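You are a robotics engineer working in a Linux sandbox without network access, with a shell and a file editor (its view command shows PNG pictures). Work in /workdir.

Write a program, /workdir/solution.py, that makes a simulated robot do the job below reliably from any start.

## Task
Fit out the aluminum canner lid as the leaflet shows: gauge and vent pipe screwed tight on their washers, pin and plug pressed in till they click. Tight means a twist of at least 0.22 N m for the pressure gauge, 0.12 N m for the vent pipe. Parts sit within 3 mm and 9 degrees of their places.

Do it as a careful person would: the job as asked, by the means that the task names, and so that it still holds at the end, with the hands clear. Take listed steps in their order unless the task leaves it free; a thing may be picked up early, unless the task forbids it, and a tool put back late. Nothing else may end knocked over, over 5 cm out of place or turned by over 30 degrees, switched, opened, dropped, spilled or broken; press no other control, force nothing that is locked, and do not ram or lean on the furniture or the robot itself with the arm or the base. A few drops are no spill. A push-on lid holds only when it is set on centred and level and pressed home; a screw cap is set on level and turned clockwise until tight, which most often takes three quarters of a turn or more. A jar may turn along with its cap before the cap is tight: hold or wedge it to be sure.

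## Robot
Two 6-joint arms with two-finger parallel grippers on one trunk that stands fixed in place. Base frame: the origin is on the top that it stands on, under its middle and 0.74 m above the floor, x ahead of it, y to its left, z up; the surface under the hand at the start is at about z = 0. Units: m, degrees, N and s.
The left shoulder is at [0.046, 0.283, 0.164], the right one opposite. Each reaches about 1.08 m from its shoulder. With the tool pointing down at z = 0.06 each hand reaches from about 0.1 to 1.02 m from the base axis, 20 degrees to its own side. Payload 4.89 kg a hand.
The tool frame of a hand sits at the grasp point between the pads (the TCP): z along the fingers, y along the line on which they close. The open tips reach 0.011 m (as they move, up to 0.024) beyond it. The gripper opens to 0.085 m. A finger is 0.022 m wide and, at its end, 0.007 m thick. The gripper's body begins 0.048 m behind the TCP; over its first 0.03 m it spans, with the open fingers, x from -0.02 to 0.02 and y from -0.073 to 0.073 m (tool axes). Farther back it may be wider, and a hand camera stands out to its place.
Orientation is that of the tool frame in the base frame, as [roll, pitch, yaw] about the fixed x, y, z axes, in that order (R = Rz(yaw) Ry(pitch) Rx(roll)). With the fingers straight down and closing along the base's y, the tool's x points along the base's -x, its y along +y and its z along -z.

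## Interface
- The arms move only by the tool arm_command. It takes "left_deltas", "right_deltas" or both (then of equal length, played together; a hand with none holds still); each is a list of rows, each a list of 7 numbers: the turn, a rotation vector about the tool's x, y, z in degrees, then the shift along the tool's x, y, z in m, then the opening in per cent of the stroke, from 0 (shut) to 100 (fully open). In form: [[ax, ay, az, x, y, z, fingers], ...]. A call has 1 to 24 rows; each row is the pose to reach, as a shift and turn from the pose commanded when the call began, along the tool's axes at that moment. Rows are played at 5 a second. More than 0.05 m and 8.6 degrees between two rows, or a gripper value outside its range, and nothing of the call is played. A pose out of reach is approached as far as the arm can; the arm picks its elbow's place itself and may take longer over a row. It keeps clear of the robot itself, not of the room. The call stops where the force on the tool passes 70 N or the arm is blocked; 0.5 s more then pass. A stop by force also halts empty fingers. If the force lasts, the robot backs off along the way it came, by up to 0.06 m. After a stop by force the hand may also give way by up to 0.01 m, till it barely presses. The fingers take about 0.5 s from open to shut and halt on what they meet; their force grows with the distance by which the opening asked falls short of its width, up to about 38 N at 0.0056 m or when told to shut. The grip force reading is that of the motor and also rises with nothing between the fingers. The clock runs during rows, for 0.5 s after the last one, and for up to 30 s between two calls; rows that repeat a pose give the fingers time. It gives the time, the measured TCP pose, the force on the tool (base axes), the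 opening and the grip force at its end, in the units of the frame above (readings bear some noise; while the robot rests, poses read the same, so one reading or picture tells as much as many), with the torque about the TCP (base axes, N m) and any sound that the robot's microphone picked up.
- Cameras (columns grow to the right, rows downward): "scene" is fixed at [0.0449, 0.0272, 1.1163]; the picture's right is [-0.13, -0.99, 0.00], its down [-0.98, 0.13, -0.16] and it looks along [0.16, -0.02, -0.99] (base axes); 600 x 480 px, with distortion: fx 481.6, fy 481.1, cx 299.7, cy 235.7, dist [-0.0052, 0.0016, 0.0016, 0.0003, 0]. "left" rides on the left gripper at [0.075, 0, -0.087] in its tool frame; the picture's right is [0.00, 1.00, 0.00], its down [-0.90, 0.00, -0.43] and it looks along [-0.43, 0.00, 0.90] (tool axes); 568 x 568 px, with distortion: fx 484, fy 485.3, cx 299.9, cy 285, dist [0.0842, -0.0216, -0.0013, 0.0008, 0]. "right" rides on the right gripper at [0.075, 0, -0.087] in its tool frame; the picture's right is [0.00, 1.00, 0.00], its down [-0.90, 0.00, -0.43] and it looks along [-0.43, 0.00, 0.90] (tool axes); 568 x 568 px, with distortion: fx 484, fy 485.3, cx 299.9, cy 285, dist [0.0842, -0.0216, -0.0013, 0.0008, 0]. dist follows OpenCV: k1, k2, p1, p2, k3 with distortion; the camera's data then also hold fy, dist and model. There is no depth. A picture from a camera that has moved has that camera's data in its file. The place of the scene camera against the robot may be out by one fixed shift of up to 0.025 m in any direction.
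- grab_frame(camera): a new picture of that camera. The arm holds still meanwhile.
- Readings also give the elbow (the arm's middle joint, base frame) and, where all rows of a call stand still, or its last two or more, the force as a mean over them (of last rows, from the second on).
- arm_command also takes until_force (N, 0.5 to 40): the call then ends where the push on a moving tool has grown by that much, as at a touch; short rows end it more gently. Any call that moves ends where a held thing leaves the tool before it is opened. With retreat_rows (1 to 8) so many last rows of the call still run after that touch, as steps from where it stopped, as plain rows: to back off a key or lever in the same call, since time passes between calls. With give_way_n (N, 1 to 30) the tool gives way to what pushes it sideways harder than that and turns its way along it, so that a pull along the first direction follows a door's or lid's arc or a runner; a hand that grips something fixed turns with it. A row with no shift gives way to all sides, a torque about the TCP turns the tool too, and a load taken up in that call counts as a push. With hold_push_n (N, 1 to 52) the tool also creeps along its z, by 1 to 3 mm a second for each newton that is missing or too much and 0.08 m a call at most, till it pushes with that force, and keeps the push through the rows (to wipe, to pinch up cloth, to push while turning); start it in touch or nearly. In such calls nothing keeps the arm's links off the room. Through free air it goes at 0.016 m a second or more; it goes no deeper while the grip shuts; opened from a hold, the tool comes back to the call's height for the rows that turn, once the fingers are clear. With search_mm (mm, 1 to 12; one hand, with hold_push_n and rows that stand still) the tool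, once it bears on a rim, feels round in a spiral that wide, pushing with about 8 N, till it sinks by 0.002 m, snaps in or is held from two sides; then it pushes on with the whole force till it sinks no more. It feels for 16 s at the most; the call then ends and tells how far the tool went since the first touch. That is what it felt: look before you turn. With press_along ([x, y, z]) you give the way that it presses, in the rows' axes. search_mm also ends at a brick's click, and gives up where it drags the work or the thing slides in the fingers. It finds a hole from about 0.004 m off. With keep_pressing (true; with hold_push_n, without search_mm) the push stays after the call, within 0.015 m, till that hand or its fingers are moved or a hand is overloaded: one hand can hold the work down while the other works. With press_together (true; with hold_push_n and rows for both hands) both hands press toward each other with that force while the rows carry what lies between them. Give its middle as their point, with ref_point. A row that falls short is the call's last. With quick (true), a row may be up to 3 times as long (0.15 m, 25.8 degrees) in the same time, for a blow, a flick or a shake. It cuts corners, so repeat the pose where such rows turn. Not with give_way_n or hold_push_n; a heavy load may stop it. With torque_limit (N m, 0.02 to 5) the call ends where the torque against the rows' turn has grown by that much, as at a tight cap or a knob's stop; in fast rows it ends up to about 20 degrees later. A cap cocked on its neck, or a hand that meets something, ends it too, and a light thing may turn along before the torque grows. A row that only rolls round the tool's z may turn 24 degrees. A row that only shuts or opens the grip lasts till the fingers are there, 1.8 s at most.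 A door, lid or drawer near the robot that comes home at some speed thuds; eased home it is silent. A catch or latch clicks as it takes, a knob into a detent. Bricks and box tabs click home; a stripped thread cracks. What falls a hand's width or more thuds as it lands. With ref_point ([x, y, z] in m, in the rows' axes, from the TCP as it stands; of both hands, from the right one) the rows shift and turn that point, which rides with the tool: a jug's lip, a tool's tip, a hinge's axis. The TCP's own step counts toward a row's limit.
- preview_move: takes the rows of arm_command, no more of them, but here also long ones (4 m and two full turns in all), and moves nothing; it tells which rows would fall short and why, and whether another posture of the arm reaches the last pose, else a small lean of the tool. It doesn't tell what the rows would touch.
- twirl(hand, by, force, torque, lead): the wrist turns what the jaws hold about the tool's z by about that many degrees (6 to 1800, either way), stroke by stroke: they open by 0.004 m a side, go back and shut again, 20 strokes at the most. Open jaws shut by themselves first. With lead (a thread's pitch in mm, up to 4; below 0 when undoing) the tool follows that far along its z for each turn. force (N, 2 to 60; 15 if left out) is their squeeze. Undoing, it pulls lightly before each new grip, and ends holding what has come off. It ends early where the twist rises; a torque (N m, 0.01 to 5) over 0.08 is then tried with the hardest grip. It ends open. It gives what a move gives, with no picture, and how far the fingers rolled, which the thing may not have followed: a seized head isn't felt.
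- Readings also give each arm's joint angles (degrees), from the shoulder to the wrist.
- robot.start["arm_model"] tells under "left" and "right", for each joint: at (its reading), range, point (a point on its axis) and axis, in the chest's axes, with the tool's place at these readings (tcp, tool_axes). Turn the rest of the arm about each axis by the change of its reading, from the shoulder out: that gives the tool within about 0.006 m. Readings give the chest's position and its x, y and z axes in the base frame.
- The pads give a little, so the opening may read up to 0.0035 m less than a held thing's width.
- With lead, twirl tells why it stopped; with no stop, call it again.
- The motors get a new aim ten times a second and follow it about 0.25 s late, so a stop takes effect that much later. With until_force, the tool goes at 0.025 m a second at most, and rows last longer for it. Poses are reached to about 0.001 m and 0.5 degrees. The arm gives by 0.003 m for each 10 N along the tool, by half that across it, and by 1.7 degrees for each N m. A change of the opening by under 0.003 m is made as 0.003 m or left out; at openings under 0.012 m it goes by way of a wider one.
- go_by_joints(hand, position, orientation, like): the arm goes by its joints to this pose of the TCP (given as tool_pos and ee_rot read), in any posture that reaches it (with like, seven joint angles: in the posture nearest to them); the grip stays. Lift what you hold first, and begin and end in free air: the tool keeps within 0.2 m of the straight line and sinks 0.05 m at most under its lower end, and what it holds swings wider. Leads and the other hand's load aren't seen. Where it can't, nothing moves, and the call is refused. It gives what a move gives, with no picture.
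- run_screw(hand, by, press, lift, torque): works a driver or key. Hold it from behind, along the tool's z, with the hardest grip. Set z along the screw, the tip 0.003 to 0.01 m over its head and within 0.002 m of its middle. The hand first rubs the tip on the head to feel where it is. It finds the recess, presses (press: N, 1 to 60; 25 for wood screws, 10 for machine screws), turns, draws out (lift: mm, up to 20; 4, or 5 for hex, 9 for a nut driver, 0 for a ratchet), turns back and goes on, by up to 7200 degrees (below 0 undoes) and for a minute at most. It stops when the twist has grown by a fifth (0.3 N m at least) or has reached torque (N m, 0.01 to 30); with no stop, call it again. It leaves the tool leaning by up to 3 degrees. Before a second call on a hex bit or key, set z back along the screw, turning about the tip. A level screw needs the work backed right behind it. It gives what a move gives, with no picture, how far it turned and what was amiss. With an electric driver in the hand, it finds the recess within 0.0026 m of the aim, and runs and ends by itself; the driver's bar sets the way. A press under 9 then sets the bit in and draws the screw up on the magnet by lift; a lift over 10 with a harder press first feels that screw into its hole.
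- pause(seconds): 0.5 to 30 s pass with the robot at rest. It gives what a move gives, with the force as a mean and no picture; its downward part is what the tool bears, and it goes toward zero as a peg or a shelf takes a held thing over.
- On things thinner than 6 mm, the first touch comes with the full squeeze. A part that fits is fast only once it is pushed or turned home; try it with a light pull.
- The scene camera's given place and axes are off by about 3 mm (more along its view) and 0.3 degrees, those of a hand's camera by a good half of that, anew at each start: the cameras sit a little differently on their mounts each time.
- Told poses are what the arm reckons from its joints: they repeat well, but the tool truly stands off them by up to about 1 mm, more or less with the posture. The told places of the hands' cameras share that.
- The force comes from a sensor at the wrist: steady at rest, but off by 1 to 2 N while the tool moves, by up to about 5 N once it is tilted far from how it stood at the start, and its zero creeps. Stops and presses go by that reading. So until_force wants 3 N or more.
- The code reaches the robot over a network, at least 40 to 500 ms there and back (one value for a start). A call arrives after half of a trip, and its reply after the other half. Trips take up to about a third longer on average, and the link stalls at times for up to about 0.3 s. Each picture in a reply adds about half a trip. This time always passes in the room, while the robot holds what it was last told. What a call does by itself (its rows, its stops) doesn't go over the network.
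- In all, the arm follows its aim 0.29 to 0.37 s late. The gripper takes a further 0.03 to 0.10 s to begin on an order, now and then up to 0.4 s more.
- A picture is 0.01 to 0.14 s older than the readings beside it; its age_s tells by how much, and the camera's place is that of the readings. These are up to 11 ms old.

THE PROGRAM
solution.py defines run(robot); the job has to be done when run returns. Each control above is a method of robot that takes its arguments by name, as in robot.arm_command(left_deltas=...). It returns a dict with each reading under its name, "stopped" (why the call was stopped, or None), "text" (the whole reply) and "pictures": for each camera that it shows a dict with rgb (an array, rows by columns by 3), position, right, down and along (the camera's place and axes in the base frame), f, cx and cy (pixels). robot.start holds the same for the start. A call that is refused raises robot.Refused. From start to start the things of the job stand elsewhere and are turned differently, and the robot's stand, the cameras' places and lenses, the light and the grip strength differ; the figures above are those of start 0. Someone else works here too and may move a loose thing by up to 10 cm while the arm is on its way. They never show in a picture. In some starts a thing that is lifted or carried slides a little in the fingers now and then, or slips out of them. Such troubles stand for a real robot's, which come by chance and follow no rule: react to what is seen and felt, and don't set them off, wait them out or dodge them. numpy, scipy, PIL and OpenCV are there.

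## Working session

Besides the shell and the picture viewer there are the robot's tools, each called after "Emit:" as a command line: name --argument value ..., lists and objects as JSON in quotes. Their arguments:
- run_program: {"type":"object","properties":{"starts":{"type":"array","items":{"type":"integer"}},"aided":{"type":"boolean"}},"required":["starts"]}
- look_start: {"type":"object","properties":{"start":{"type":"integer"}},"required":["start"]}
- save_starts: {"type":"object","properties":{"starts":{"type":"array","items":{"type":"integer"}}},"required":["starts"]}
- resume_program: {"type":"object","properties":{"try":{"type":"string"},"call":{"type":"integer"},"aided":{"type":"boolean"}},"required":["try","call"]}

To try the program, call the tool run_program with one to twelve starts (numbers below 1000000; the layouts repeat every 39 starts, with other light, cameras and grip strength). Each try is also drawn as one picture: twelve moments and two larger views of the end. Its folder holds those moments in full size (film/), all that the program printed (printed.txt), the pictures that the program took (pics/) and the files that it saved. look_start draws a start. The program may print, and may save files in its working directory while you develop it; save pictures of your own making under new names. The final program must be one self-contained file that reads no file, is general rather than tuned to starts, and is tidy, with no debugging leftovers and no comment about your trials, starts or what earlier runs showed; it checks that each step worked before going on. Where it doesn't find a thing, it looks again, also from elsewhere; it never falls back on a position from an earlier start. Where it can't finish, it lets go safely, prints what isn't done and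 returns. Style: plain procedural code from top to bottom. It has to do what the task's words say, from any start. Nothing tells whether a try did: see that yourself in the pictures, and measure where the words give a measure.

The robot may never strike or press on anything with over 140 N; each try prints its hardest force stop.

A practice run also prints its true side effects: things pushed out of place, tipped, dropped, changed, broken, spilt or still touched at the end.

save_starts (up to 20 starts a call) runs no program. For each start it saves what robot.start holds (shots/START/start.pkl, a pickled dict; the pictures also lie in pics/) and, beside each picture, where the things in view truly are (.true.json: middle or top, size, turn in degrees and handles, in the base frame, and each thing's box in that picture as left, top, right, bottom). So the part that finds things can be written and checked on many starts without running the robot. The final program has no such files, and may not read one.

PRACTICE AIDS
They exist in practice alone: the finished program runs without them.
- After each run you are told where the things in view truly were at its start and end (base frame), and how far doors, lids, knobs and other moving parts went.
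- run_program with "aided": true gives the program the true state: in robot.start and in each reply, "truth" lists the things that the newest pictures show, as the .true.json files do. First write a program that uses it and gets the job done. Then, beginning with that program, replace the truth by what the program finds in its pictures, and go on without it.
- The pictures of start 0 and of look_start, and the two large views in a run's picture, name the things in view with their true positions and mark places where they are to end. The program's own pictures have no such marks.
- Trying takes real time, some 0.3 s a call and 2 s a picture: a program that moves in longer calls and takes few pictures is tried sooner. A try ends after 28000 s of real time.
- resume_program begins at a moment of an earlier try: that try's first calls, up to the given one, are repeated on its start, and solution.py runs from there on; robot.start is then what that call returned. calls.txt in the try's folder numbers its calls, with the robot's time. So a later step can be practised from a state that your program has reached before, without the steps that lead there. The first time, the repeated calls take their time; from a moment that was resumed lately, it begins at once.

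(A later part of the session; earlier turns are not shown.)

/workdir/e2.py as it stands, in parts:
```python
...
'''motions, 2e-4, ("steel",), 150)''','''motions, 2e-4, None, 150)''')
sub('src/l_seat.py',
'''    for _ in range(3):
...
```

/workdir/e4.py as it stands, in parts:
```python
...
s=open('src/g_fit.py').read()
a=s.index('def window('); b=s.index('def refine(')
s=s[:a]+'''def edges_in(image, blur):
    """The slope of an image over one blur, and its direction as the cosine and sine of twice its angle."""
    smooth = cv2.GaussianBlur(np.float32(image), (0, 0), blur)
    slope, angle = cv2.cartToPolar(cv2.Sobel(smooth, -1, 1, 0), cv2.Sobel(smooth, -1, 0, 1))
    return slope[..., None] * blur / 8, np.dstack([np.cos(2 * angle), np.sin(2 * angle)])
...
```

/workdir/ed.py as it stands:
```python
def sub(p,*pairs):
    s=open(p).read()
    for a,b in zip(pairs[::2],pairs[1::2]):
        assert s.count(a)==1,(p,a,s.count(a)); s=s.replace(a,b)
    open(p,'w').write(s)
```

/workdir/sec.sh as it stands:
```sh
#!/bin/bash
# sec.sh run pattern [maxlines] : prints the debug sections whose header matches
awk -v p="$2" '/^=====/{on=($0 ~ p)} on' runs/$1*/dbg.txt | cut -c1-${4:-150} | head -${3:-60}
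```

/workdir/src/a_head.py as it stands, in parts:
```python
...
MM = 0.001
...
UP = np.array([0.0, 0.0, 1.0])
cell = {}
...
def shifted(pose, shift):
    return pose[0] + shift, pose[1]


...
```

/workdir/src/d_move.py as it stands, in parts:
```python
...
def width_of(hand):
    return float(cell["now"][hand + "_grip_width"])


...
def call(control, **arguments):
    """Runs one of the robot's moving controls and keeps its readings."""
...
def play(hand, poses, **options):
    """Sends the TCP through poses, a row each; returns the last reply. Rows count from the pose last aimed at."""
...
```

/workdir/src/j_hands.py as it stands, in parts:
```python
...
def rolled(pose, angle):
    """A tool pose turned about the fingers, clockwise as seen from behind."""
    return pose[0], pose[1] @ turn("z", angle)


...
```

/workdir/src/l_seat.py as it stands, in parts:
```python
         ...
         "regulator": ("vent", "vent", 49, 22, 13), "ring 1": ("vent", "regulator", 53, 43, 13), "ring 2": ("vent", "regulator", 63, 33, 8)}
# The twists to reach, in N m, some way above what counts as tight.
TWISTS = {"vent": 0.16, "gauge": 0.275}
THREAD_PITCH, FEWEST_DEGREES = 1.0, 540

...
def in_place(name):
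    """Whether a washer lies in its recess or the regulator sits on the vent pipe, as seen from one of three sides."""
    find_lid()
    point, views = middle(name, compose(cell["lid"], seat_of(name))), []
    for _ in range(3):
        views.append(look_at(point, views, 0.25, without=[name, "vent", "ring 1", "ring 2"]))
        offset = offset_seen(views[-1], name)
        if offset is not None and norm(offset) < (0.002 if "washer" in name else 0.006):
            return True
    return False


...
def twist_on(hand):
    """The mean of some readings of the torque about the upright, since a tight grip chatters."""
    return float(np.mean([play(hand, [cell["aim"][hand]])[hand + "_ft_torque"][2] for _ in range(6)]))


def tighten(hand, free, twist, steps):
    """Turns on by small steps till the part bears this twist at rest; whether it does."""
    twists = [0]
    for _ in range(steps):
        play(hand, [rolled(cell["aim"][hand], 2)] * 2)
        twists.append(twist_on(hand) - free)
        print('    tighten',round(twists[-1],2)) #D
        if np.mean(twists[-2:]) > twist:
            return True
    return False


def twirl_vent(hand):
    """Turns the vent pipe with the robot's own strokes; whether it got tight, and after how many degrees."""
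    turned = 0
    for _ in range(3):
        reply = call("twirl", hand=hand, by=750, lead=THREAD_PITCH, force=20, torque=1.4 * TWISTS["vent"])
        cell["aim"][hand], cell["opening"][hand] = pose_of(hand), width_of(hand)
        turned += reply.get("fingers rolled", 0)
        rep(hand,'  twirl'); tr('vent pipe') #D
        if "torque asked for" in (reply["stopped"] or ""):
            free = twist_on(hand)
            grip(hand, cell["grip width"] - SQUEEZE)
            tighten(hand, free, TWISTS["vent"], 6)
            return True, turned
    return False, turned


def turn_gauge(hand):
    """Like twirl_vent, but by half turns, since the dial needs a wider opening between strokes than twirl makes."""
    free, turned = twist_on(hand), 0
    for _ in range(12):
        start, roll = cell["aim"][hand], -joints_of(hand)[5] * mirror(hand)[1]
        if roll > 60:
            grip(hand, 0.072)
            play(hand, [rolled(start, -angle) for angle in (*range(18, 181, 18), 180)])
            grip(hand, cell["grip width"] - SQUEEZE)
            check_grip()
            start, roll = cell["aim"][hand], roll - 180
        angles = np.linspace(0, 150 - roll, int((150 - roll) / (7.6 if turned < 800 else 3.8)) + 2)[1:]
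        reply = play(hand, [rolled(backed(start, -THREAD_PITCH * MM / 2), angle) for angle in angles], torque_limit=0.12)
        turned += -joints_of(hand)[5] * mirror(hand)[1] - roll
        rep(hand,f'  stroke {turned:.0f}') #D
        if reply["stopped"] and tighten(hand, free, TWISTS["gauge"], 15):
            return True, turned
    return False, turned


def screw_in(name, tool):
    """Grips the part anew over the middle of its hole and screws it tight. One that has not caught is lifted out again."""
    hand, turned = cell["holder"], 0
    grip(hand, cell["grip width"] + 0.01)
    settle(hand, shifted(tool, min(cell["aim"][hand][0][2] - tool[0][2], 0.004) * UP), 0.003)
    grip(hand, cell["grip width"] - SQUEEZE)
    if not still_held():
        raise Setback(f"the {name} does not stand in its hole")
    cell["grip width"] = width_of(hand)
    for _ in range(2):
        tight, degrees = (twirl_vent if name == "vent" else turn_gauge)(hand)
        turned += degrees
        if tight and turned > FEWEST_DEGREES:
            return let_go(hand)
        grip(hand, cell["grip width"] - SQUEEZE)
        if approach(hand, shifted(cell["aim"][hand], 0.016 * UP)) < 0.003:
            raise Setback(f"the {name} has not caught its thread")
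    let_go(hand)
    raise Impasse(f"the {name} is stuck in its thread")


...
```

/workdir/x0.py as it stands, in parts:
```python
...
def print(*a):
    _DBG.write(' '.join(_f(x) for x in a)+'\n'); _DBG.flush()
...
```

```bash
cd /workdir && python3 - <<'E'
from ed import sub
sub('src/l_seat.py',
'''# The twists to reach, in N m, some way above what counts as tight.
TWISTS = {"vent": 0.16, "gauge": 0.275}
''','''TWISTS = {"vent": 0.12, "gauge": 0.22}
''',
'''def tighten(hand, free, twist, steps):
    """Turns on by small steps till the part bears this twist at rest; whether it does."""
    twists = [0]
    for _ in range(steps):
        play(hand, [rolled(cell["aim"][hand], 2)] * 2)
        twists.append(twist_on(hand) - free)
        print('    tighten',round(twists[-1],2)) #D
        if np.mean(twists[-2:]) > twist:
            return True
    return False
''','''def tighten(hand, free):
    """Turns on by small steps, till some steps beyond where the part first bears its twist at rest; whether it does."""
    twists = []
    for _ in range(15):
        play(hand, [rolled(cell["aim"][hand], 2)] * 2)
        twists.append(twist_on(hand) - free)
        print('    tighten',round(twists[-1],2)) #D
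        if sum(twist > 0.9 * TWISTS[cell["held"]] for twist in twists) == 4:
            return True
    return False
''',
'''    for _ in range(3):
        reply = call("twirl", hand=hand, by=750, lead=THREAD_PITCH, force=20, torque=1.4 * TWISTS["vent"])
''','''    for _ in range(4):
        reply = call("twirl", hand=hand, by=750, lead=THREAD_PITCH, force=20, torque=1.8 * TWISTS["vent"])
''',
'''            tighten(hand, free, TWISTS["vent"], 6)
            return True, turned
''','''            if tighten(hand, free):
                return True, turned
''',
'''tighten(hand, free, TWISTS["gauge"], 15)''','''tighten(hand, free)''',
'''    cell["grip width"] = width_of(hand)
    for _ in range(2):
''','''    cell["grip width"] = width_of(hand)
    play(hand, [shifted(cell["aim"][hand], -MM * UP)] * 2)
    for _ in range(2):
''')
E
./sec.sh 040_start119 "ring 1" 100 150 | grep -vE "true-belief|inhand" | head -60; cat src/f_lid.py
```

```text
===== ring 1 # 669 t 1743 wall 3381 cpu 140
  inspect ring 0.91 0.91 [308.4 333.0 5.0] [0.1 0.0 -0.4] 0 1.4
  pick ring 1 right 0.56 [0.6 -0.4 0.0] lean 0 open 0.052 worth 3.36
  at [-0.3  0.  -0.1] |#681 p [310.1 336.5 23.9] F [0.3 -0.6 0.8] Tz -0.03 w 52.4  
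  gripped |#682 p [310.1 336.6 23.9] F [0.0 -0.3 0.6] Tz -0.04 w 38.9  
  peek [34.3 -20.5 30.0] 0 steep 31
  seen regulator 0.14 [-3.0 1.6 0.0]
  offset None
  find_lid [] None
  find_lid [] None
  find_lid [] None
  find_lid [] None
Setback with the ring 1: the lid is not to be found.
===== ring 1 # 697 t 1824 wall 3526 cpu 145
  survey for ring 1
  inspect ring 0.88 0.89 [235.2 338.5 5.0] [0.1 0.1 0.1] 0 1.1
  pick ring 1 right 0.57 [0.3 -0.0 0.0] lean 0 open 0.052 worth 3.38
  at [0.3 0.4 0.6] |#736 p [237.5 342.4 24.6] F [0.2 -0.2 0.8] Tz -0.04 w 52.1  
  gripped |#737 p [237.5 342.4 24.6] F [0.2 -1.0 1.0] Tz -0.05 w 40.0  
  peek [34.3 -20.5 30.0] 0 steep 31
  seen regulator 0.11 [-3.3 1.9 0.0]
  offset None
  find_lid [] None
  find_lid [] None
  find_lid [] None
  find_lid [] None
Setback with the ring 1: the lid is not to be found.
===== ring 1 # 751 t 1977 wall 3741 cpu 155
  survey for ring 1
  inspect ring 0.9 0.9 [425.3 399.7 5.0] [0.1 0.1 -0.4] 0 0.8
  pick ring 1 left 0.91 [0.0 -0.0 0.0] lean 0 open 0.052 worth 3.29
  at [ 0.5  0.2 -0.2] |#788 p [429.3 401.9 23.8] F [1.5 0.2 2.2] Tz 0.01 w 52.4  
  gripped |#789 p [429.3 401.9 23.8] F [1.2 0.0 2.1] Tz 0.01 w 40.0  
  peek [-28.6 -27.9 30.0] 0 steep 31
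  seen regulator 0.7 [-1.2 1.2 0.0]
  offset [-1.2 1.2 0.0]
     touch 4.5 push [-0.2 0.0 3.9] moved 0.0
  insert 0 0 short -0.5 |#798 p [237.3 17.8 76.5] F [0.9 -0.6 2.5] Tz 0.02 w 40.0  


# ---------------------------------------------------------------- the lid and the blocks

# The lid's holes, by the part that goes in: x, y, z on the lid, and the diameter.
LID_HOLES = {"pin": (-74, -4, 29.5, 8.5), "plug": (74, -4, 29.5, 12.5), "gauge": (0, 42, 29.5, 10.4), "vent": (0, -48, 29.5, 10.4)}


def level_pose(x, y, yaw):
    return np.array([x, y, 0.0]), turn("z", yaw)


def align(own, seen):
    """The level pose that brings points of a thing nearest to where they were seen."""
    own, seen = (np.asarray(points)[:, :2] @ [1, 1j] for points in (own, seen))
    swing = np.vdot(own - own.mean(), seen - seen.mean())
    origin = seen.mean() - own.mean() * swing / abs(swing)
    return level_pose(origin.real, origin.imag, np.angle(swing, deg=True))


def match_pattern(pattern, candidates, slack):
    """The pose that puts most points of a pattern on one of their candidates, and those candidates."""
    best, best_score = (None, {}), 0
    for a, b in itertools.combinations(pattern, 2):
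        for seen in itertools.product(candidates[a], candidates[b]):
            if abs(norm(seen[0][:2] - seen[1][:2]) - norm(pattern[a][:2] - pattern[b][:2])) > 2 * slack:
                continue
            pose, found, score = align([pattern[a], pattern[b]], seen), {}, 0
            for name, points in candidates.items():
                misses = [norm((point - place(pose, pattern[name]))[:2]) for point in points]
                if misses and min(misses) < slack:
                    found[name], score = points[np.argmin(misses)], score + 1 - 0.5 * min(misses) / slack
            if score > best_score:
                best, best_score = (align([pattern[name] for name in found], list(found.values())), found), score
    return best


def see_lid(view, near, half):
    """The lid's pose and its marks as a view shows them: three holes at least, where a fitted pin or plug counts double."""
    pattern = {name: np.array(hole[:3]) * MM for name, hole in LID_HOLES.items()}
    spots = dark_spots(view, np.r_[near[:2], 0.0295], half)
    candidates = {name: [point for point, size in spots if abs(size / MM - hole[3]) < 1.2] for name, hole in LID_HOLES.items()}
    heads = {"pin", "plug"} & set(cell["fitted"])
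    for name in heads:
        material, size = TELLTALES[name]
        points = blobs(view, material, size * MM, np.r_[near[:2], LID_TOP + 0.008], half)
        fits = [see_seated([view], name, (np.r_[point[:2], LID_TOP], np.eye(3))) for point in points]
        candidates[name] = [pose[0] for score, pose in fits if score > LIKELY]
    pose, found = match_pattern(pattern, candidates, 0.003)
    return (pose, found) if len(found) + len(heads & set(found)) > 2 else (None, {})


def fit_mount(hand, views, lid):
    """Where a camera sits on its hand and where the lid is, from the lid's holes in views all round; None if they disagree."""
    sights = [(view, LID_HOLES[name][:3], project(view, point)) for view in views
              for name, point in see_lid(view, lid[0], 0.12)[1].items()]

    def mount(x):
        return CAMERA_PLACE + x[:3] * MM, CAMERA_AXES @ Rotation.from_rotvec(x[3:6], degrees=True).as_matrix()

    def errors(x):
        pose = level_pose(x[6] * MM, x[7] * MM, x[8])
        misses = [project(view, place(pose, np.array(hole) * MM), compose(view["tool"], mount(x))) - pixel
                  for view, hole, pixel in sights]
        return np.r_[np.ravel(misses), x[:3] * 0.1, x[3:6]]

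    fit = least_squares(errors, np.r_[np.zeros(6), lid[0][:2] / MM, heading(lid[1][:, 0])], loss="soft_l1")
    print('mount',hand,len(sights),fit.x,round(np.sqrt(np.mean(fit.fun[:-6] ** 2)),2)) #D
    if len(sights) < 20 or np.sqrt(np.mean(fit.fun[:-6] ** 2)) > 0.8:
        return None
    return mount(fit.x), level_pose(fit.x[6] * MM, fit.x[7] * MM, fit.x[8])


def calibrate(hand):
    """Rolls the wrist over the lid at two heights to measure the camera's place."""
    views, lid = [], cell["lid"]
    park(HANDS[hand == "left"])
    for height, rolls in ((0.22, (135, 45, -45, -135)), (0.125, (-135, -45, 45, 135))):
        joints = inverse(hand, lid[0] + height * UP, tool_axes(0))[0]
        for roll in rolls:
            goal = np.r_[joints[:5], roll]
            if clearance(hand, goal, STROKE, known_solids())[0] > 0.005:
                travel_to_joints(hand, goal)
                views.append(snap(hand))
    fit = fit_mount(hand, views, lid)
    if fit is None:
        raise Setback(f"the {hand} camera could not be measured")
    cell["mount"][hand], cell["lid"] = fit
```

```bash
cd /workdir && grep -nE "grab_frame" runs/040_start119/calls.txt | awk '{print $1}' | cut -d: -f2 | awk '$1>680 && $1<700' | tr '\n' ' '; ls runs/040_start119/pics | grep png | awk -F_ '$1>680 && $1<760' | tr '\n' ' '; cat t42.py; cat src/i_look.py
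```

```text
685 687 690 693 696 683_right.png 686_right.png 688_right.png 690_right.png 692_right.png 694_right.png 701_left.png 703_left.png 705_left.png 707_left.png 709_left.png 711_left.png 714_left.png 720_left.png 728_left.png 731_left.png 734_left.png 740_right.png 746_right.png 748_right.png 751_right.png 754_right.png 757_right.png """t42.py out run:name:from:to ... : crops of the frames that show a part"""
import off,numpy as np,cv2,logs,sys,glob,pickle
G=off.load(); globals().update({k:v for k,v in G.items() if not k.startswith('__')})
rows=[]
for spec in sys.argv[1:]:
    run,kind,a,b,*half=spec.split(':'); d='runs/'+run; L=logs.load(d); ims=[]; half=float(half[0]) if half else 0.06
    cell.update(pickle.load(open(max(glob.glob(d+'/state_*'),key=lambda f:int(f.split('_')[-1][:-4])),'rb')))
    for i,(n,k,r) in enumerate(L[:int(b)]):
        if n!='grab_frame': cell['now']=r; continue
        ts=[t for t in r['truth'] if t['name']==off.NAMES[kind]]
        if i>=int(a) and ts and len(ims)<6:
            v=make_view(k['camera'],r['pictures'][k['camera']]); c=np.array(ts[0]['centre']); px=project(v,c); s=half/norm(c-camera_of(v)[0])*484
            im=cv2.resize(cv2.getRectSubPix(v['rgb'],(int(2*s),)*2,tuple(map(float,px))),(250,250),interpolation=cv2.INTER_CUBIC)[...,::-1].clip(0,255).astype(np.uint8).copy()
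            cv2.putText(im,f"{run[9:]} #{i} t{ts[0]['tilt']}",(3,14),0,0.5,(0,255,0),1); ims.append(im)
    rows.append(np.hstack(ims+[np.zeros((250,250,3),np.uint8)]*(6-len(ims))))
cv2.imwrite('v/a.png',np.vstack(rows))


# ---------------------------------------------------------------- looking round

# Survey views for the left hand (mirrored for the right one): the point looked at, heading and lean.
SURVEYS = ([((0.47, 0.40), 0, -10), ((0.45, 0.02), 0, -10), ((0.17, 0.14), -90, -15), ((0.12, -0.28), -90, 10)],
           [((0.36, 0.52), 60, -15), ((0.62, 0.30), -40, 0), ((0.30, -0.12), -60, -25), ((0.03, -0.2), -120, 10),
            ((0.22, -0.48), -90, 25)])


def viewing_pose(point, distance, yaw, lean):
    """The tool pose that has a point in the middle of the hand camera's picture, or above what the hand holds."""
    axes = tool_axes(yaw, lean)
    return point - axes @ (CAMERA_PLACE + distance * CAMERA_AXES @ [0, -0.28 if cell["held"] else 0, 1]), axes


def survey_views(plan):
    views = []
    for hand in sorted(HANDS, key=lambda hand: np.abs(joints_of(hand) - PARKED).max() < 5):
        cell["opening"][hand] = STROKE
        for (x, y), yaw, lean in plan:
            side = mirror(hand)[1]
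            try:
                travel(hand, viewing_pose(np.array([x, y * side, 0]), 0.46, yaw * side, lean))
                views.append(snap(hand))
            except Setback as trouble:
                print("Skipped a view:", trouble)
    return views


def look_at(point, earlier=(), distance=0.2, hands=HANDS, without=(), along=None):
    """A close view of a point, from well aside of the earlier ones, or as nearly along a level line as may be."""
    poses = [viewing_pose(point, distance, yaw, lean) for lean in (0, -12, 12, -25, 25, 38) for yaw in range(0, 360, 15)]
    eyes = np.array([place(pose, CAMERA_PLACE) for pose in poses])
    solids, best = known_solids(), (np.inf, None, None)
    costs = np.array([angle_between(pose[1][:, 2], -UP) / 25 for pose in poses])
    blinds = known_solids(without) + robot_solids()
    costs += [4 * (not in_line_of_sight(eye, point + 0.1 * (eye - point), blinds)[0]) for eye in eyes]
    for view in earlier:
        costs += [max(0, 46 - angle_between(eye - point, camera_of(view)[0] - point)) / 8 for eye in eyes]
    if along is not None:
        costs += 8 * np.maximum(0.6 - np.abs((eyes - point) @ along) / distance, 0)
    for hand in hands:
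        joints = inverse(hand, *map(np.array, zip(*poses)))
        free = clearance(hand, joints, STROKE, solids, load_balls(hand)) > 0.008
        total = np.where(free, costs + np.abs(joints - joints_of(hand)).max(axis=1) / 150, np.inf)
        best = min(best, (total.min(), hand, poses[total.argmin()]), key=lambda entry: entry[0])
    if best[1] is None:
        raise Setback("there is no way to look there")
    if load_balls(best[1]) is None:
        cell["opening"][best[1]] = STROKE
    travel(best[1], best[2])
    return snap(best[1])


def set_lid(pose):
    """Notes where the lid is, and with it the parts on it."""
    cell["lid"] = pose
    for name, seat in cell["fitted"].items():
        cell["things"][name] = compose(pose, seat)


def taken(kind, pose, name):
    """Whether a sighting is of something else that is known."""
    point = middle(kind, pose)
    for other in set(cell["things"]) & set(PARTS) - {name, cell["held"]}:
        known = kind_of(other), cell["things"][other]
        if norm((middle(other) - point)[:2]) < 0.016 or any(distance_to(solid, point) < 0.003 for solid in solids_of(*known)):
            return True
        for mine, theirs in itertools.product(SHAPES[kind], SHAPES[known[0]]):
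            apart = place(pose, mine[1].mean(axis=0)) - place(known[1], theirs[1].mean(axis=0))
            if mine[0] == theirs[0] and norm(apart[:2]) < 0.013:
                return True
    return False


def note_parts(views, names, **where):
    """Gives each of these parts the likeliest sighting that no other thing accounts for, or else the place that it had."""
    found = [(score - (0, 0.15, 0.22)[len(cues_at(middle(kind, pose)))], kind, pose)
             for kind in sorted({kind_of(name) for name in names}) for score, pose in sightings(views, kind, **where)]
    before = {name: cell["things"].pop(name) for name in names if name in cell["things"]}
    for score, kind, pose in sorted(found, key=lambda entry: -entry[0]):
        wanted = [name for name in names if kind_of(name) == kind and name not in cell["things"]]
        doubted = any(other == kind and norm(point - middle(kind, pose)) < 0.02 for other, point in cell["false"])
        if wanted and score > 0.45 and not doubted and not taken(kind, pose, wanted[0]):
            cell["things"][wanted[0]] = pose
    for name, pose in before.items():
        if name not in cell["things"] and not taken(kind_of(name), pose, name):
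            cell["things"][name] = pose


def note_furniture(views):
    """Finds the lid and the leaflet."""
    lids = [see_lid(view, np.array([0.35, 0]), 0.33) for view in views]
    pose, marks = max(lids, key=lambda entry: len(entry[1]), default=(None, {}))
    if pose:
        set_lid(pose)
    score, pose = see_leaflet(views)
    if score > 0.3:
        cell["things"]["leaflet"] = pose


def note_blocks(views):
    """Finds the blocks and the holes in them, as points on each block with their diameters."""
    found = []
    for score, pose in sightings(views, "block"):
        if score > 0.45 and all(norm(pose[0] - other[0]) > 0.055 for other in found):
            found.append(pose)
    for name in [name for name in cell["things"] if kind_of(name) in ("block", "bar")]:
        del cell["things"][name]
    cell["holes"] = []
    for name, pose in zip(("block 1", "block 2"), found):
        cell["things"][name] = pose
        spots = [(place(invert(pose), point), size) for view in views if shown_in(view, pose[0] + BLOCK_TOP * UP)[0]
                 for point, size in dark_spots(view, pose[0] + BLOCK_TOP * UP, 0.1) if size > 0.008]
        spots = [(point, size) for point, size in spots if abs(point[0]) < 0.075 and abs(point[1]) < 0.02]
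        while spots:
            same = [spot for spot in spots if norm(spot[0] - spots[0][0]) < 0.008]
            spots = [spot for spot in spots if norm(spot[0] - same[0][0]) >= 0.008]
            cell["holes"].append((name, np.mean([spot[0] for spot in same], axis=0), np.median([spot[1] for spot in same])))


def note_bars():
    """A washer that lies above a block has a bar under it, across the block."""
    for number, washer in (("1", "blue washer"), ("2", "red washer")):
        pose = cell["things"].get(washer)
        for name, block in list(cell["things"].items()):
            if pose and kind_of(name) == "block" and washer not in cell["fitted"]:
                along, across, _ = place(invert(block), pose[0])
                if abs(along) < 0.085 and abs(across) < 0.03:
                    cell["things"]["bar " + number] = place(block, [along, 0, BLOCK_TOP]), block[1]


def take_stock(views):
    """Finds everything that is not yet on the lid."""
    note_blocks(views)
    note_parts(views, [name for name in PARTS if name not in cell["fitted"]])
    note_bars()


def look_round(thorough=False):
    views = survey_views(SURVEYS[0] + SURVEYS[1] * thorough)
    note_furniture(views)
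    take_stock(views)


def face_forward(pose):
    """The standing gauge's pose, turned so that its printed face looks along its -y."""
    centre = place(pose, DIAL_CENTRE)
    view = look_at(centre, without=["gauge"], along=pose[1][:, 1])
    side = np.sign((camera_of(view)[0] - centre) @ pose[1][:, 1])
    x, z = np.meshgrid(*[np.arange(-20, 20, 0.4)] * 2)
    pixels = project(view, place(pose, np.stack([x, 0 * x + 11.5 * side, z + 43], axis=2) * MM))
    grey = cv2.remap(view["rgb"].mean(axis=2), pixels.astype(np.float32), None, cv2.INTER_LINEAR)
    strokes = grey < 0.8 * cv2.morphologyEx(cv2.GaussianBlur(grey, (0, 0), 0.7), cv2.MORPH_CLOSE, disc(9))
    printed = strokes[np.hypot(x, z) < 19].mean() > 0.04
    print('  face',side,round(strokes[np.hypot(x, z) < 19].mean(),3),round((camera_of(view)[0] - centre) @ pose[1][:, 1]/0.2,2)); cv2.imwrite(f"face{cell['robot'].n}.png",np.uint8(np.hstack([grey,strokes*255]))[::-1]) #D
    return pose if printed == (side < 0) else (pose[0], pose[1] @ turn("z", 180))


def tipping_motions(kind, pose):
    """Shifts along all three axes, and the turns that change a thing's looks."""
    axes = pose[1].T if kind == "gauge" else np.array([np.cross(UP, pose[1][:, 2]), UP])
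    axes = np.eye(3)[:2] if norm(axes[0]) < 0.1 else axes
    return np.vstack([np.eye(6)[:3], np.c_[0 * axes, axes * 0.1 / span_of(kind)]])


def measure(views, kind, point):
    """The likeness and pose of a thing near a point: at rest on what is under it, or else leaning on something."""
    cues = cues_at(point)
    rough = [pose for view in views for _, pose in scan(view, kind, support(point), 0.025, cues)]
    fits = sorted((refine(views, kind, pose, level_motions(kind, pose), cues) for pose in rough), key=lambda entry: -entry[0])
    score, pose = fits[0]
    leaning = [refine(views, kind, pose, tipping_motions(kind, pose), cues, 2e-4)]
    if leaning[0][0] < 0.7 and "washer" not in kind:
        for _, start in fits[:2]:
            _, start = refine(views, kind, start, tipping_motions(kind, start), cues, 2e-5, 30, widely=True)
            leaning.append(refine(views, kind, start, tipping_motions(kind, start), cues, 2e-4))
    best = max(leaning, key=lambda entry: entry[0])
    print('  inspect', kind, round(score,2), round(best[0],2), middle(kind,pose)*1e3, (middle(kind,best[1])-middle(kind,pose))*1e3, round(angle_between(pose[1][:,2],UP)), round(angle_between(pose[1][:,2],best[1][1][:,2]),1), *cues) #D
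    return best if best[0] > score + (0.05 if cues else 0.11) and "washer" not in kind else (score, pose)


def inspect(name, point):
    """Looks at a point from two sides; the likeness and pose of the part there."""
    kind, views = kind_of(name), [look_at(point, without=[name])]
    if max([score for score, _ in scan(views[0], kind, support(point), 0.025, cues_at(point))], default=0) < 0.3:
        return 0.0, None
    views.append(look_at(point, views, without=[name]))
    missing = [other for other in PARTS if other not in cell["things"]]
    if missing:
        note_parts(views, missing, centre=point, half=0.1)
    score, pose = measure(views, kind, point)
    terr(name,pose) #D
    bars = [bar for other, bar in cell["things"].items() if kind_of(other) == "bar" and norm(bar[0] - pose[0]) < 0.025]
    return score, (pose[0], bars[0][1]) if bars and "washer" in kind else pose


def locate(name):
    """Finds a loose part exactly: where it was last seen, or else after looking all round again."""
    for attempt in range(5):
        if name in cell["things"]:
            point = middle(name)
            score, pose = inspect(name, point)
            if score > max(LIKELY, SURE.get(kind_of(name), 0.68) - 0.05 * attempt) and not taken(kind_of(name), pose, name):
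                cell["things"][name] = pose
                return
            del cell["things"][name]
            if attempt and score < LIKELY:
                cell["false"].append((kind_of(name), point))
        print('  survey for',name) #D
        look_round(thorough=attempt > 0)
    cell["false"] = []
    raise Setback(f"the {name} is not to be found")
```

```bash
cd /workdir && python3 - <<'E'
import cv2,glob,numpy as np
fs=['runs/040_start119/pics/%s.png'%n for n in '686_right 688_right 690_right 692_right 694_right 740_right'.split()]
I=[cv2.resize(cv2.imread(f),(420,420)) for f in fs]
cv2.imwrite('v/a.png',np.vstack([np.hstack(I[:3]),np.hstack(I[3:])]))
E
cat src/e_see.py
```

```text
# ---------------------------------------------------------------- pictures

def snap(hand):
    """A picture from a hand's camera at rest, with what is needed to measure in it."""
    picture = cell["robot"].grab_frame(camera=hand)["pictures"][hand]
    cell["last view"] = make_view(hand, picture)
    return cell["last view"]


def make_view(hand, picture):
    matrix = np.array([[picture["f"], 0, picture["cx"]], [0, picture.get("fy", picture["f"]), picture["cy"]], [0, 0, 1]])
    dist = np.array(picture.get("dist", np.zeros(5)), float)
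    rgb = cv2.undistort(np.asarray(picture["rgb"], np.float32), matrix, dist)
    return {"hand": hand, "rgb": rgb, "matrix": matrix, "tool": pose_of(hand), "width": width_of(hand)}


def camera_of(view):
    return compose(view["tool"], cell["mount"][view["hand"]])


def project(view, points, camera=None):
    """Pixels of points given in the base frame."""
    pixels = place(invert(camera or camera_of(view)), points) @ view["matrix"].T
    return pixels[..., :2] / np.maximum(pixels[..., 2:], 1e-3)


def overhead(view, image, centre, half, pitch):
    """An image of the view as it lies on the level plane through centre: columns along x, rows along y."""
    count = int(round(half / pitch))
    steps = np.arange(-count, count + 1) * pitch
    grid = np.stack([*np.meshgrid(steps, steps), np.zeros((len(steps),) * 2)], axis=2) + centre
    return cv2.remap(image, project(view, grid).astype(np.float32), None, cv2.INTER_LINEAR)


def disc(diameter):
    return cv2.getStructuringElement(cv2.MORPH_ELLIPSE, (int(diameter) | 1,) * 2)


def dark_spots(view, centre, half, pitch=0.4 * MM):
    """Middles and diameters of the round dark holes in a lighter surface that lies level with centre."""
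    grey = overhead(view, view["rgb"].max(axis=2), centre, half, pitch)
    size = int(0.017 / pitch) | 1
    around = cv2.morphologyEx(cv2.GaussianBlur(grey, (0, 0), 1), cv2.MORPH_CLOSE, np.ones((size, size)))
    darkness = 1 - grey / (around + 1)
    cores = cv2.morphologyEx(np.uint8((darkness > 0.5) & (around > 70)), cv2.MORPH_OPEN, disc(0.005 / pitch))
    count, labels, stats, _ = cv2.connectedComponentsWithStats(cores)
    spots = []
    for label in range(1, count):
        left, top, wide, high, _ = stats[label]
        window = np.s_[max(top - 4, 0):top + high + 4, max(left - 4, 0):left + wide + 4]
        core = np.uint8(labels[window] == label)
        depth = np.median(darkness[window][core > 0])
        weight = np.clip((darkness[window] / depth - 0.3) / 0.4, 0, 1) * cv2.dilate(core, disc(5))
        moments = cv2.moments(weight)
        low, up = np.linalg.eigvalsh([[moments["mu20"], moments["mu11"]], [moments["mu11"], moments["mu02"]]])
        if low > 0.6 * up:
            middle = np.array([moments["m10"], moments["m01"]]) / moments["m00"] + [window[1].start, window[0].start]
            spots.append((centre + np.r_[(middle - len(grey) // 2) * pitch, 0], 2 * np.sqrt(moments["m00"] / np.pi) * pitch))
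    return spots
```

View /workdir/v/a.png

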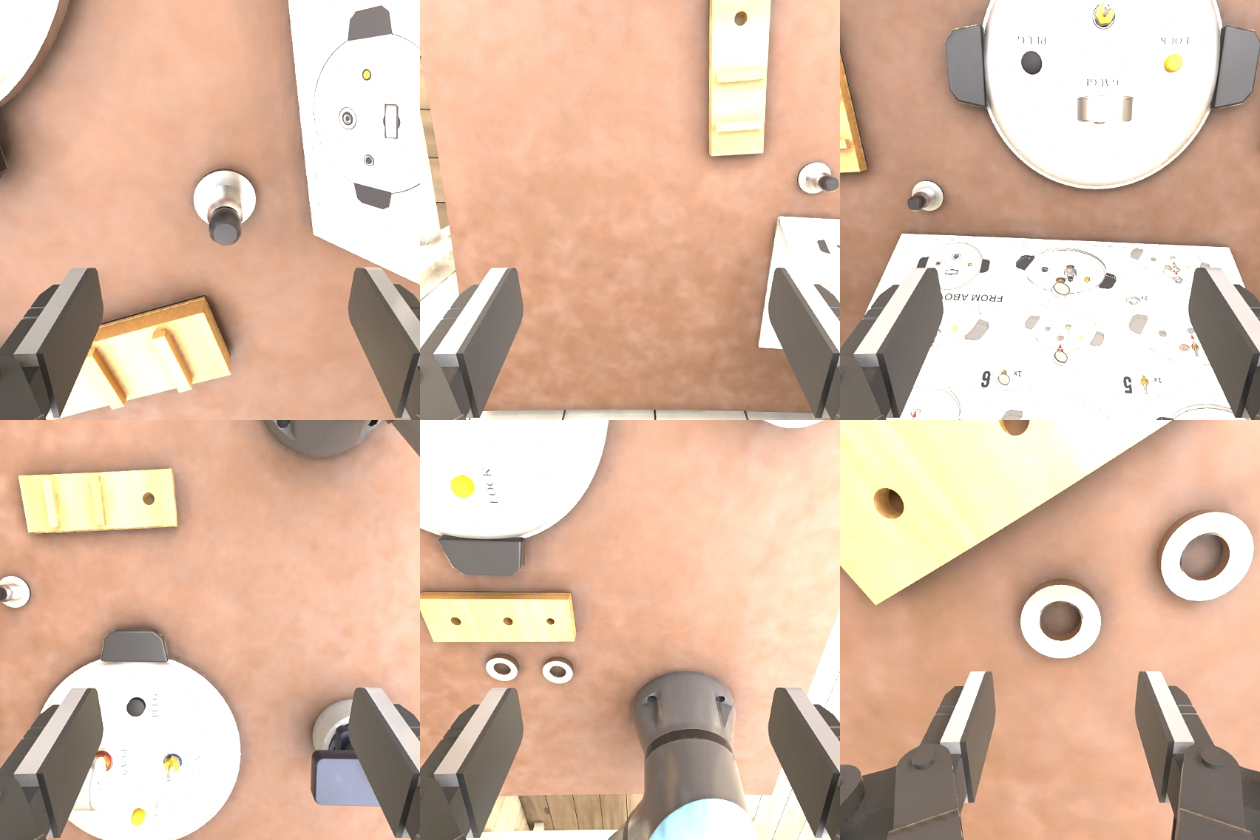

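```bash
cd /workdir && cat src/g_fit.py; cat off.py logs.py
```

```text
# ---------------------------------------------------------------- shapes

def lathe(material, *outline):
    """A convex round piece from (height, radius) pairs in mm: material, points and the surface normals there."""
    outline = np.array([(outline[0][0], 0), *outline, (outline[-1][0], 0)]) * MM
    spokes = np.array([direction(angle) for angle in range(0, 360, 15)])
    points, normals = [], []
    for a, b in zip(outline, outline[1:]):
        rise, spread = (b - a) / norm(b - a)
        points += [a[0] * UP + a[1] * spokes, b[0] * UP + b[1] * spokes]
        normals += [rise * spokes - spread * UP] * 2
    return material, np.vstack(points), np.vstack(normals)


def cuboid(material, xs, ys, zs):
    return material, np.array(list(itertools.product(xs, ys, zs))) * MM, None


def moved(piece, pose):
    return piece[0], place(pose, piece[1]), None if piece[2] is None else piece[2] @ pose[1].T


def annulus(material, inner, outer, height):
    return [lathe(material, (0, outer), (height, outer)), lathe("gap", (0, inner)), lathe("gap", (height, inner))]


# Each part stands along its z, with z = 0 at the face that it is seated on.
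DIAL_CENTRE = 0.043 * UP
DIAL = moved(lathe("steel", (-11.5, 26), (-10, 27), (10, 27), (11.5, 26)), (DIAL_CENTRE, turn("x", 90)))
THREAD = lathe("gold", (-11, 4), (-10, 4.8), (0, 4.8))
SHEET = (np.array([0.0, 0.0, 0.133]), turn("y", -54))
SHAPES = {
    "pin": [lathe("steel", (-13, 3), (-10, 4), (0, 4)), lathe("gold", (0, 8.5), (11, 8.5), (12, 7.5))],
    "plug": [lathe("black", (-9, 4.5), (-5.5, 6), (0, 6)), lathe("black", (0, 11), (8, 11), (11, 6))],
    "vent": [THREAD, lathe("gold", (0, 9.3), (11, 9.3)), lathe("steel", (11, 3.25), (36, 3.25), (38, 2.5))],
    "gauge": [THREAD, lathe("gold", (0, 11.7), (11, 11.7)), lathe("gold", (11, 6), (17, 6)), DIAL],
    "regulator": [lathe("steel", (0, 19), (4, 19)), lathe("steel", (4, 9.75), (27, 9.75), (31, 8.25)),
                  lathe("black", (31, 8.25), (45, 8.25), (47, 6))],
    "ring": annulus("steel", 10.5, 20, 10),
    "red washer": annulus("red", 5.75, 13, 3),
    "blue washer": annulus("blue", 5.75, 10, 3),
    "block": [cuboid("wood", (-85, 85), (-30, 30), (0, 18))],
    "bar": [cuboid("wood", (-5, 5), (-26, 26), (0, 8))],
    "leaflet": [moved(cuboid("neutral", (-164, -90), (-210, 210), (0,)), SHEET),
                moved(cuboid("paper", (-90, -40), (-240, 240), (0,)), SHEET)],
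}
SHAPES.update({"seated " + kind: [piece for piece in pieces if piece[1][:, 2].min() > -MM] for kind, pieces in SHAPES.items()})
# The tilts at which a thing comes to rest, each with the headings worth trying.
ALL_ROUND, HALF_ROUND = range(0, 360, 20), range(0, 180, 15)
RESTS = {
    "pin": {90: ALL_ROUND, 180: [0]}, "plug": {0: [0], 180: [0], 90: ALL_ROUND, 54: ALL_ROUND},
    "vent": {90: ALL_ROUND, 0: [0]}, "gauge": {90: ALL_ROUND, 0: HALF_ROUND}, "regulator": {0: [0], 103: ALL_ROUND}, "ring": {0: [0]},
    "red washer": {0: [0]}, "blue washer": {0: [0]}, "block": {0: HALF_ROUND}, "leaflet": {0: range(-30, 31, 6)},
}


@functools.lru_cache(None)
def points_of(kind):
    return np.vstack([piece[1] for piece in SHAPES[kind]])


@functools.lru_cache(None)
def middle_of(kind):
    points = points_of(kind)
    return (points.min(axis=0) + points.max(axis=0)) / 2


@functools.lru_cache(None)
def span_of(kind):
    return np.linalg.norm(points_of(kind) - middle_of(kind), axis=1).max()


def resting(kind, spot, yaw, tilt):
    """The pose of a thing that rests on a spot, its middle straight above it. Upright on a block, it stands in a hole."""
    axes = turn("z", yaw) @ turn("x", tilt)
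    position = spot - axes @ middle_of(kind)
    position[2] = spot[2] - (0 if tilt == 0 and spot[2] == BLOCK_TOP else (points_of(kind) @ axes[2]).min())
    return position, axes


# ---------------------------------------------------------------- fitting shapes to pictures

def ramp(values, no, yes):
    return np.clip((values - no) / (yes - no) * 2 - 1, -1, 1)


def fill_hull(image, pixels, value):
    if len(pixels) > 2:
        cv2.fillConvexPoly(image, cv2.convexHull(np.int32(np.clip(pixels, -1e4, 1e4) * 16)), value, shift=4)


def table_tint(views):
    """The logarithmic colour of the table, which fills most of these views."""
    colours = np.log(np.vstack([view["rgb"][20:330:4, 20:-20:4].reshape(-1, 3) for view in views]) + 4)
    return np.median(colours - colours[:, 1:2], axis=0)


def hidden_in(view):
    """Marks the pixels that show the fingers or the picture's empty margin."""
    hidden = cv2.dilate(np.uint8(view["rgb"].max(axis=2) == 0), disc(5))
    tip, half = tip_reach(view["width"]) / MM, view["width"] / 2 / MM
    for side in (-1, 1):
        pad = cuboid(None, (-11.5, 11.5), (half, half + 8.5), (tip + 0.5, tip - 40))[1]
        link = np.vstack([cuboid(None, (-8, 8), (half + 5, half + 13), (tip - 5,))[1],
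                          cuboid(None, (-20, 20), (half + 5, half + 50), (tip - 40, -48))[1]])
        for points in (pad, link):
            fill_hull(hidden, project(view, place(view["tool"], points * [1, side, 1])), 1)
    return hidden


def colour_maps(view):
    """For each material, how much every pixel looks like it: from -1 to 1, and 0 where the view is hidden."""
    if "maps" not in view:
        colours = np.log(cv2.GaussianBlur(view["rgb"], (0, 0), 0.8) + 4) - cell["tint"][view["hand"]]
        red, blue, light = colours[..., 0] - colours[..., 1], colours[..., 2] - colours[..., 1], colours.mean(axis=2)
        shown = np.float32(1 - hidden_in(view))
        table = (np.abs(red) < 0.08) & (np.abs(blue) < 0.12) & (shown > 0)
        light -= np.median(light[table]) if table.sum() > 500 else np.median(light) - 0.75
        neutral = np.minimum(ramp(red, -0.07, -0.19), ramp(blue, -0.15, 0.0))
        maps = {"neutral": neutral, "steel": np.minimum(neutral, ramp(light, -0.5, -0.1)),
                "black": np.minimum(neutral, ramp(light, 0.3, -0.1)), "gold": ramp(blue, -0.45, -0.8),
                "wood": np.minimum(ramp(blue, -0.1, -0.3), ramp(blue, -0.9, -0.7)),
                "red": np.minimum(ramp(red, 0.2, 0.6), ramp(blue, -0.6, -0.3)),
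                "blue": ramp(blue - red, 0.55, 0.95)}
        view["maps"] = {material: np.float32(values * shown) for material, values in maps.items()}
        view["light"], view["shown"] = np.float32(light), shown
    return view["maps"]


def edges_in(image, blur):
    """The slope of an image over one blur, and its direction as the cosine and sine of twice its angle."""
    smooth = cv2.GaussianBlur(np.float32(image), (0, 0), blur)
    slope, angle = cv2.cartToPolar(cv2.Sobel(smooth, -1, 1, 0), cv2.Sobel(smooth, -1, 0, 1))
    return slope[..., None] * blur / 8, np.dstack([np.cos(2 * angle), np.sin(2 * angle)])


def window(view, kind, centre, half, pitch, cues):
    """The overhead maps round a point for one kind of thing.

    A material is told by its colour, unless the cues say that it is told by its "edges" or not at all.
    """
    materials = {piece[0] for piece in SHAPES[kind]} & set(colour_maps(view))
    maps = {material: overhead(view, view["maps"][material], centre, half, pitch) for material in sorted(materials - set(cues))}
    edged = {material for material in materials if cues.get(material) == "edges"}
    if edged:
        slope, bearing = edges_in(overhead(view, view["light"], centre, half, pitch), max(0.025 * span_of(kind) / pitch, 0.6))
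        maps["edges"] = 1.15 * bearing * slope / (slope + 0.003) * overhead(view, view["shown"], centre, half, pitch)[..., None]
    return {"eye": camera_of(view)[0], "centre": centre, "pitch": pitch, "maps": maps, "edged": edged}


def stencils(sight, kind, pose, size):
    """For each map of a window: the stencil that a thing at this pose fits best, and the weight of that map.

    A material shows inside its outline and not in a margin round it. The colour of bare steel counts only where
    it mirrors the room; elsewhere it takes the colour of what is beneath.
    """
    names, eye, plane = [name for name in sight["maps"] if name != "edges"], sight["eye"], sight["centre"]
    labels, faces, *outlines = np.zeros((len(names) + 2, size, size), np.uint8)
    eye_height = place(invert(pose), eye)[2]
    for material, points, normals in sorted(SHAPES[kind], key=lambda piece: -abs(piece[1][:, 2].mean() - eye_height)):
        rays = place(pose, points) - eye
        pixels = (eye + rays * (plane[2] - eye[2]) / np.minimum(rays[:, 2:], -MM) - plane)[:, :2] / sight["pitch"] + size // 2
        fill_hull(labels, pixels, 0 if material == "gap" else 255)
        fill_hull(faces, pixels, int(material in sight["edged"]))
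        if material in names:
            fill_hull(outlines[names.index(material)], pixels, 1)
        if material in {"steel"} | sight["edged"]:
            normals = normals @ pose[1].T
            facing = -np.sum(rays * normals, axis=1)
            for end in (np.s_[:48], np.s_[-48:]):
                fill_hull(faces, pixels[end][facing[end] > 0], 3)
            pixels = pixels[(facing > 0) & (rays[:, 2] + 2 * facing * normals[:, 2] > 0.25 * rays[:, 2])]
        if material in names:
            fill_hull(labels, pixels, names.index(material) + 1)
    reach = np.ones((2 * max(2, int(0.1 * span_of(kind) / sight["pitch"])) + 1,) * 2, np.uint8)
    found = []
    for i, name in enumerate(names):
        inside, margin = np.float32(labels == i + 1), np.float32(cv2.dilate(outlines[i], reach) & (labels == 0))
        found.append((sight["maps"][name], (inside / (inside.sum() + 1) - margin / (margin.sum() + 1)) / 2, inside.sum() ** 0.3 + 1e-6))
    if "edges" in sight["maps"]:
        slope, bearing = edges_in(faces, 0.5)
        found.append((sight["maps"]["edges"], bearing * slope / (slope.sum() + 1), np.count_nonzero(faces) ** 0.3 + 1e-6))
    return found


def likeness(sights, kind, pose):
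    """How well windows agree with a thing at a pose: 1 at best, about 0 for none."""
    total = 0.0
    for sight in sights:
        parts = stencils(sight, kind, pose, len(next(iter(sight["maps"].values()))))
        total += np.average([np.vdot(values, stencil) for values, stencil, _ in parts], weights=[part[2] for part in parts])
    return float(total / len(sights))


def refine(views, kind, pose, motions, cues, stiffness=0.0, fineness=70, widely=False):
    """The best likeness near a pose, or widely round it, and the pose that has it.

    Each motion is a row of a shift in mm and a turn about the thing's middle in degrees, in the base frame.
    """
    middle, span = place(pose, middle_of(kind)), span_of(kind)
    sights = [window(view, kind, middle, 2 * span, span / fineness, cues) for view in views]

    def stepped(x):
        motion = x @ motions
        swing = Rotation.from_rotvec(motion[3:], degrees=True).as_matrix()
        return middle + motion[:3] * MM + swing @ (pose[0] - middle), swing @ pose[1]

    def cost(x):
        return np.sum(stiffness * x ** 2) - likeness(sights, kind, stepped(x))

    x = np.zeros(len(motions))
    if widely:
        bounds = [(-450 * span, 450 * span)] * len(x)
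        x = differential_evolution(cost, bounds, strategy="randtobest1bin", maxiter=45, popsize=10, seed=0, polish=False, x0=x).x
    for reach in (span / 0.012, span / 0.04):
        simplex = x + np.vstack([0 * x, np.eye(len(x))]) * reach
        x = minimize(cost, x, method="Nelder-Mead", options={"initial_simplex": simplex, "xatol": reach / 12, "fatol": 1}).x
    return likeness(sights, kind, stepped(x)), stepped(x)


def level_motions(kind, pose):
    """The ways in which a resting thing can lie differently: along x, along y and, unless it stands round, in heading."""
    motions = np.eye(6)[[0, 1, 5]] * [1, 1, 1, 1, 1, 0.06 / span_of(kind)]
    return motions[:2] if abs(pose[1][2, 2]) > 0.99 and len(RESTS[kind].get(0, [0])) == 1 else motions


def scan(view, kind, spot, reach, cues):
    """For each resting tilt, the pose within reach of a spot that a coarse search likes best, with its likeness."""
    span = span_of(kind)
    pitch, found = span / 14, []
    for tilt, yaws in RESTS[kind].items():
        centre = place(resting(kind, spot, 0, tilt), middle_of(kind))
        sight, best = window(view, kind, centre, 2 * span + reach, pitch, cues), (0.0, None)
        if max(values.max() for values in sight["maps"].values()) < 0.3:
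            continue
        for yaw in yaws:
            pose = resting(kind, spot, yaw, tilt)
            parts = stencils(sight, kind, pose, 57)
            scores = [cv2.matchTemplate(values, stencil, cv2.TM_CCORR) for values, stencil, _ in parts]
            scores = np.average(scores, axis=0, weights=[part[2] for part in parts])
            _, score, _, peak = cv2.minMaxLoc(scores)
            if score > best[0]:
                best = score, shifted(pose, np.r_[(np.array(peak) - len(scores) // 2) * pitch, 0])
        found += [best] if best[1] else []
    return found
import glob,sys,pickle,data,os
def load(*parts):
    G={}
    exec(''.join(open(f).read() for f in sorted(glob.glob('/workdir/src/*.py'))),G)
    G['np'].set_printoptions(precision=2,suppress=True,linewidth=190)
    return G
def views(G,d):
    s,F=data.frames(d); cell=G['cell']; G['read_arms'](s)
    cell['mount']={h:(G['CAMERA_PLACE'].copy(),G['CAMERA_AXES'].copy()) for h in G['HANDS']}
    V=[]
    for f in F:
        cell['now']=f['now']; v=G['make_view'](f['hand'],f['pic']); v['truth']=f['truth']; v['i']=f['i']; v['pic']=f['pic']; v['now']=f['now']; V.append(v)
    return s,V
NAMES={'pin':'lock pin','plug':'safety plug','vent':'vent pipe','gauge':'pressure gauge','regulator':'weight regulator','ring':'weight ring','red washer':'red washer','blue washer':'blue washer'}
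def prepare(G,d):
    """views with tint and (right) mount calibrated"""
    s,V=views(G,d); cell=G['cell']; np=G['np']
    cell['tint']={h:G['table_tint']([v for v in V if v['hand']==h and G['camera_of'](v)[0][2]>0.35]) for h in G['HANDS']}
    T=[t for v in V for t in v['truth'] if t['name']=='aluminum lid'][-1]; lid=G['level_pose'](*T['centre'][:2],T['yaw'])
    for h in G['HANDS']:
        cell['mount'][h],l,e=G['fit_mount'](h,[v for v in V if v['hand']==h],lid)
    cell['lid']=l
    return s,V
def overlay(G,view,kind,pose,size=180,steel={}):
    np=G['np']; cv2=G['cv2']
    c=G['place'](pose,G['middle_of'](kind)); half=1.6*G['span_of'](kind); pitch=half/(size//2)
    im=G['overhead'](view,view['rgb'],c,half,pitch)[...,::-1].clip(0,255).astype(np.uint8).copy()
    s=G['window'](view,kind,c,half,pitch,steel)
    for (m,a,b),col in zip(G['stencils'](s,kind,pose,len(im)),[(0,255,0),(255,0,255)]):
        a=np.uint8(a>0) if a.ndim==2 else np.uint8(np.abs(a).sum(2)>np.abs(a).max()/4)
        im[(a>0)&(cv2.erode(a,np.ones((3,3)))==0)&((np.indices(a.shape).sum(0)//3)%2==0)]=col
    return im
def state(G,run,n,upto=None):
    import logs
    d=glob.glob('/workdir/runs/'+run)[0]; L=logs.load(d); cell=G['cell']
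    cell.update(pickle.load(open(f'{d}/state_{n}.pkl','rb'))); cell['now']=[r for k,_,r in L[:(upto or n)+1] if k!='grab_frame'][-1]
    i=max(i for i in range((upto or n)+1) if L[i][0]=='grab_frame'); h=L[i][1]['camera']; now=cell['now']
    cell['now']=[r for k,_,r in L[:i] if k!='grab_frame'][-1]; cell['last view']=G['make_view'](h,L[i][2]['pictures'][h]); cell['now']=now
    return L
def truth(L,name,upto=None):
    return [t for _,_,r in L[:upto] for t in r.get('truth') or [] if t['name']==name]
import pickle
def load(d):
    f=open(d+'/log.pkl','rb'); L=[]
    while True:
        try: L.append(pickle.load(f))
        except EOFError: return L
```

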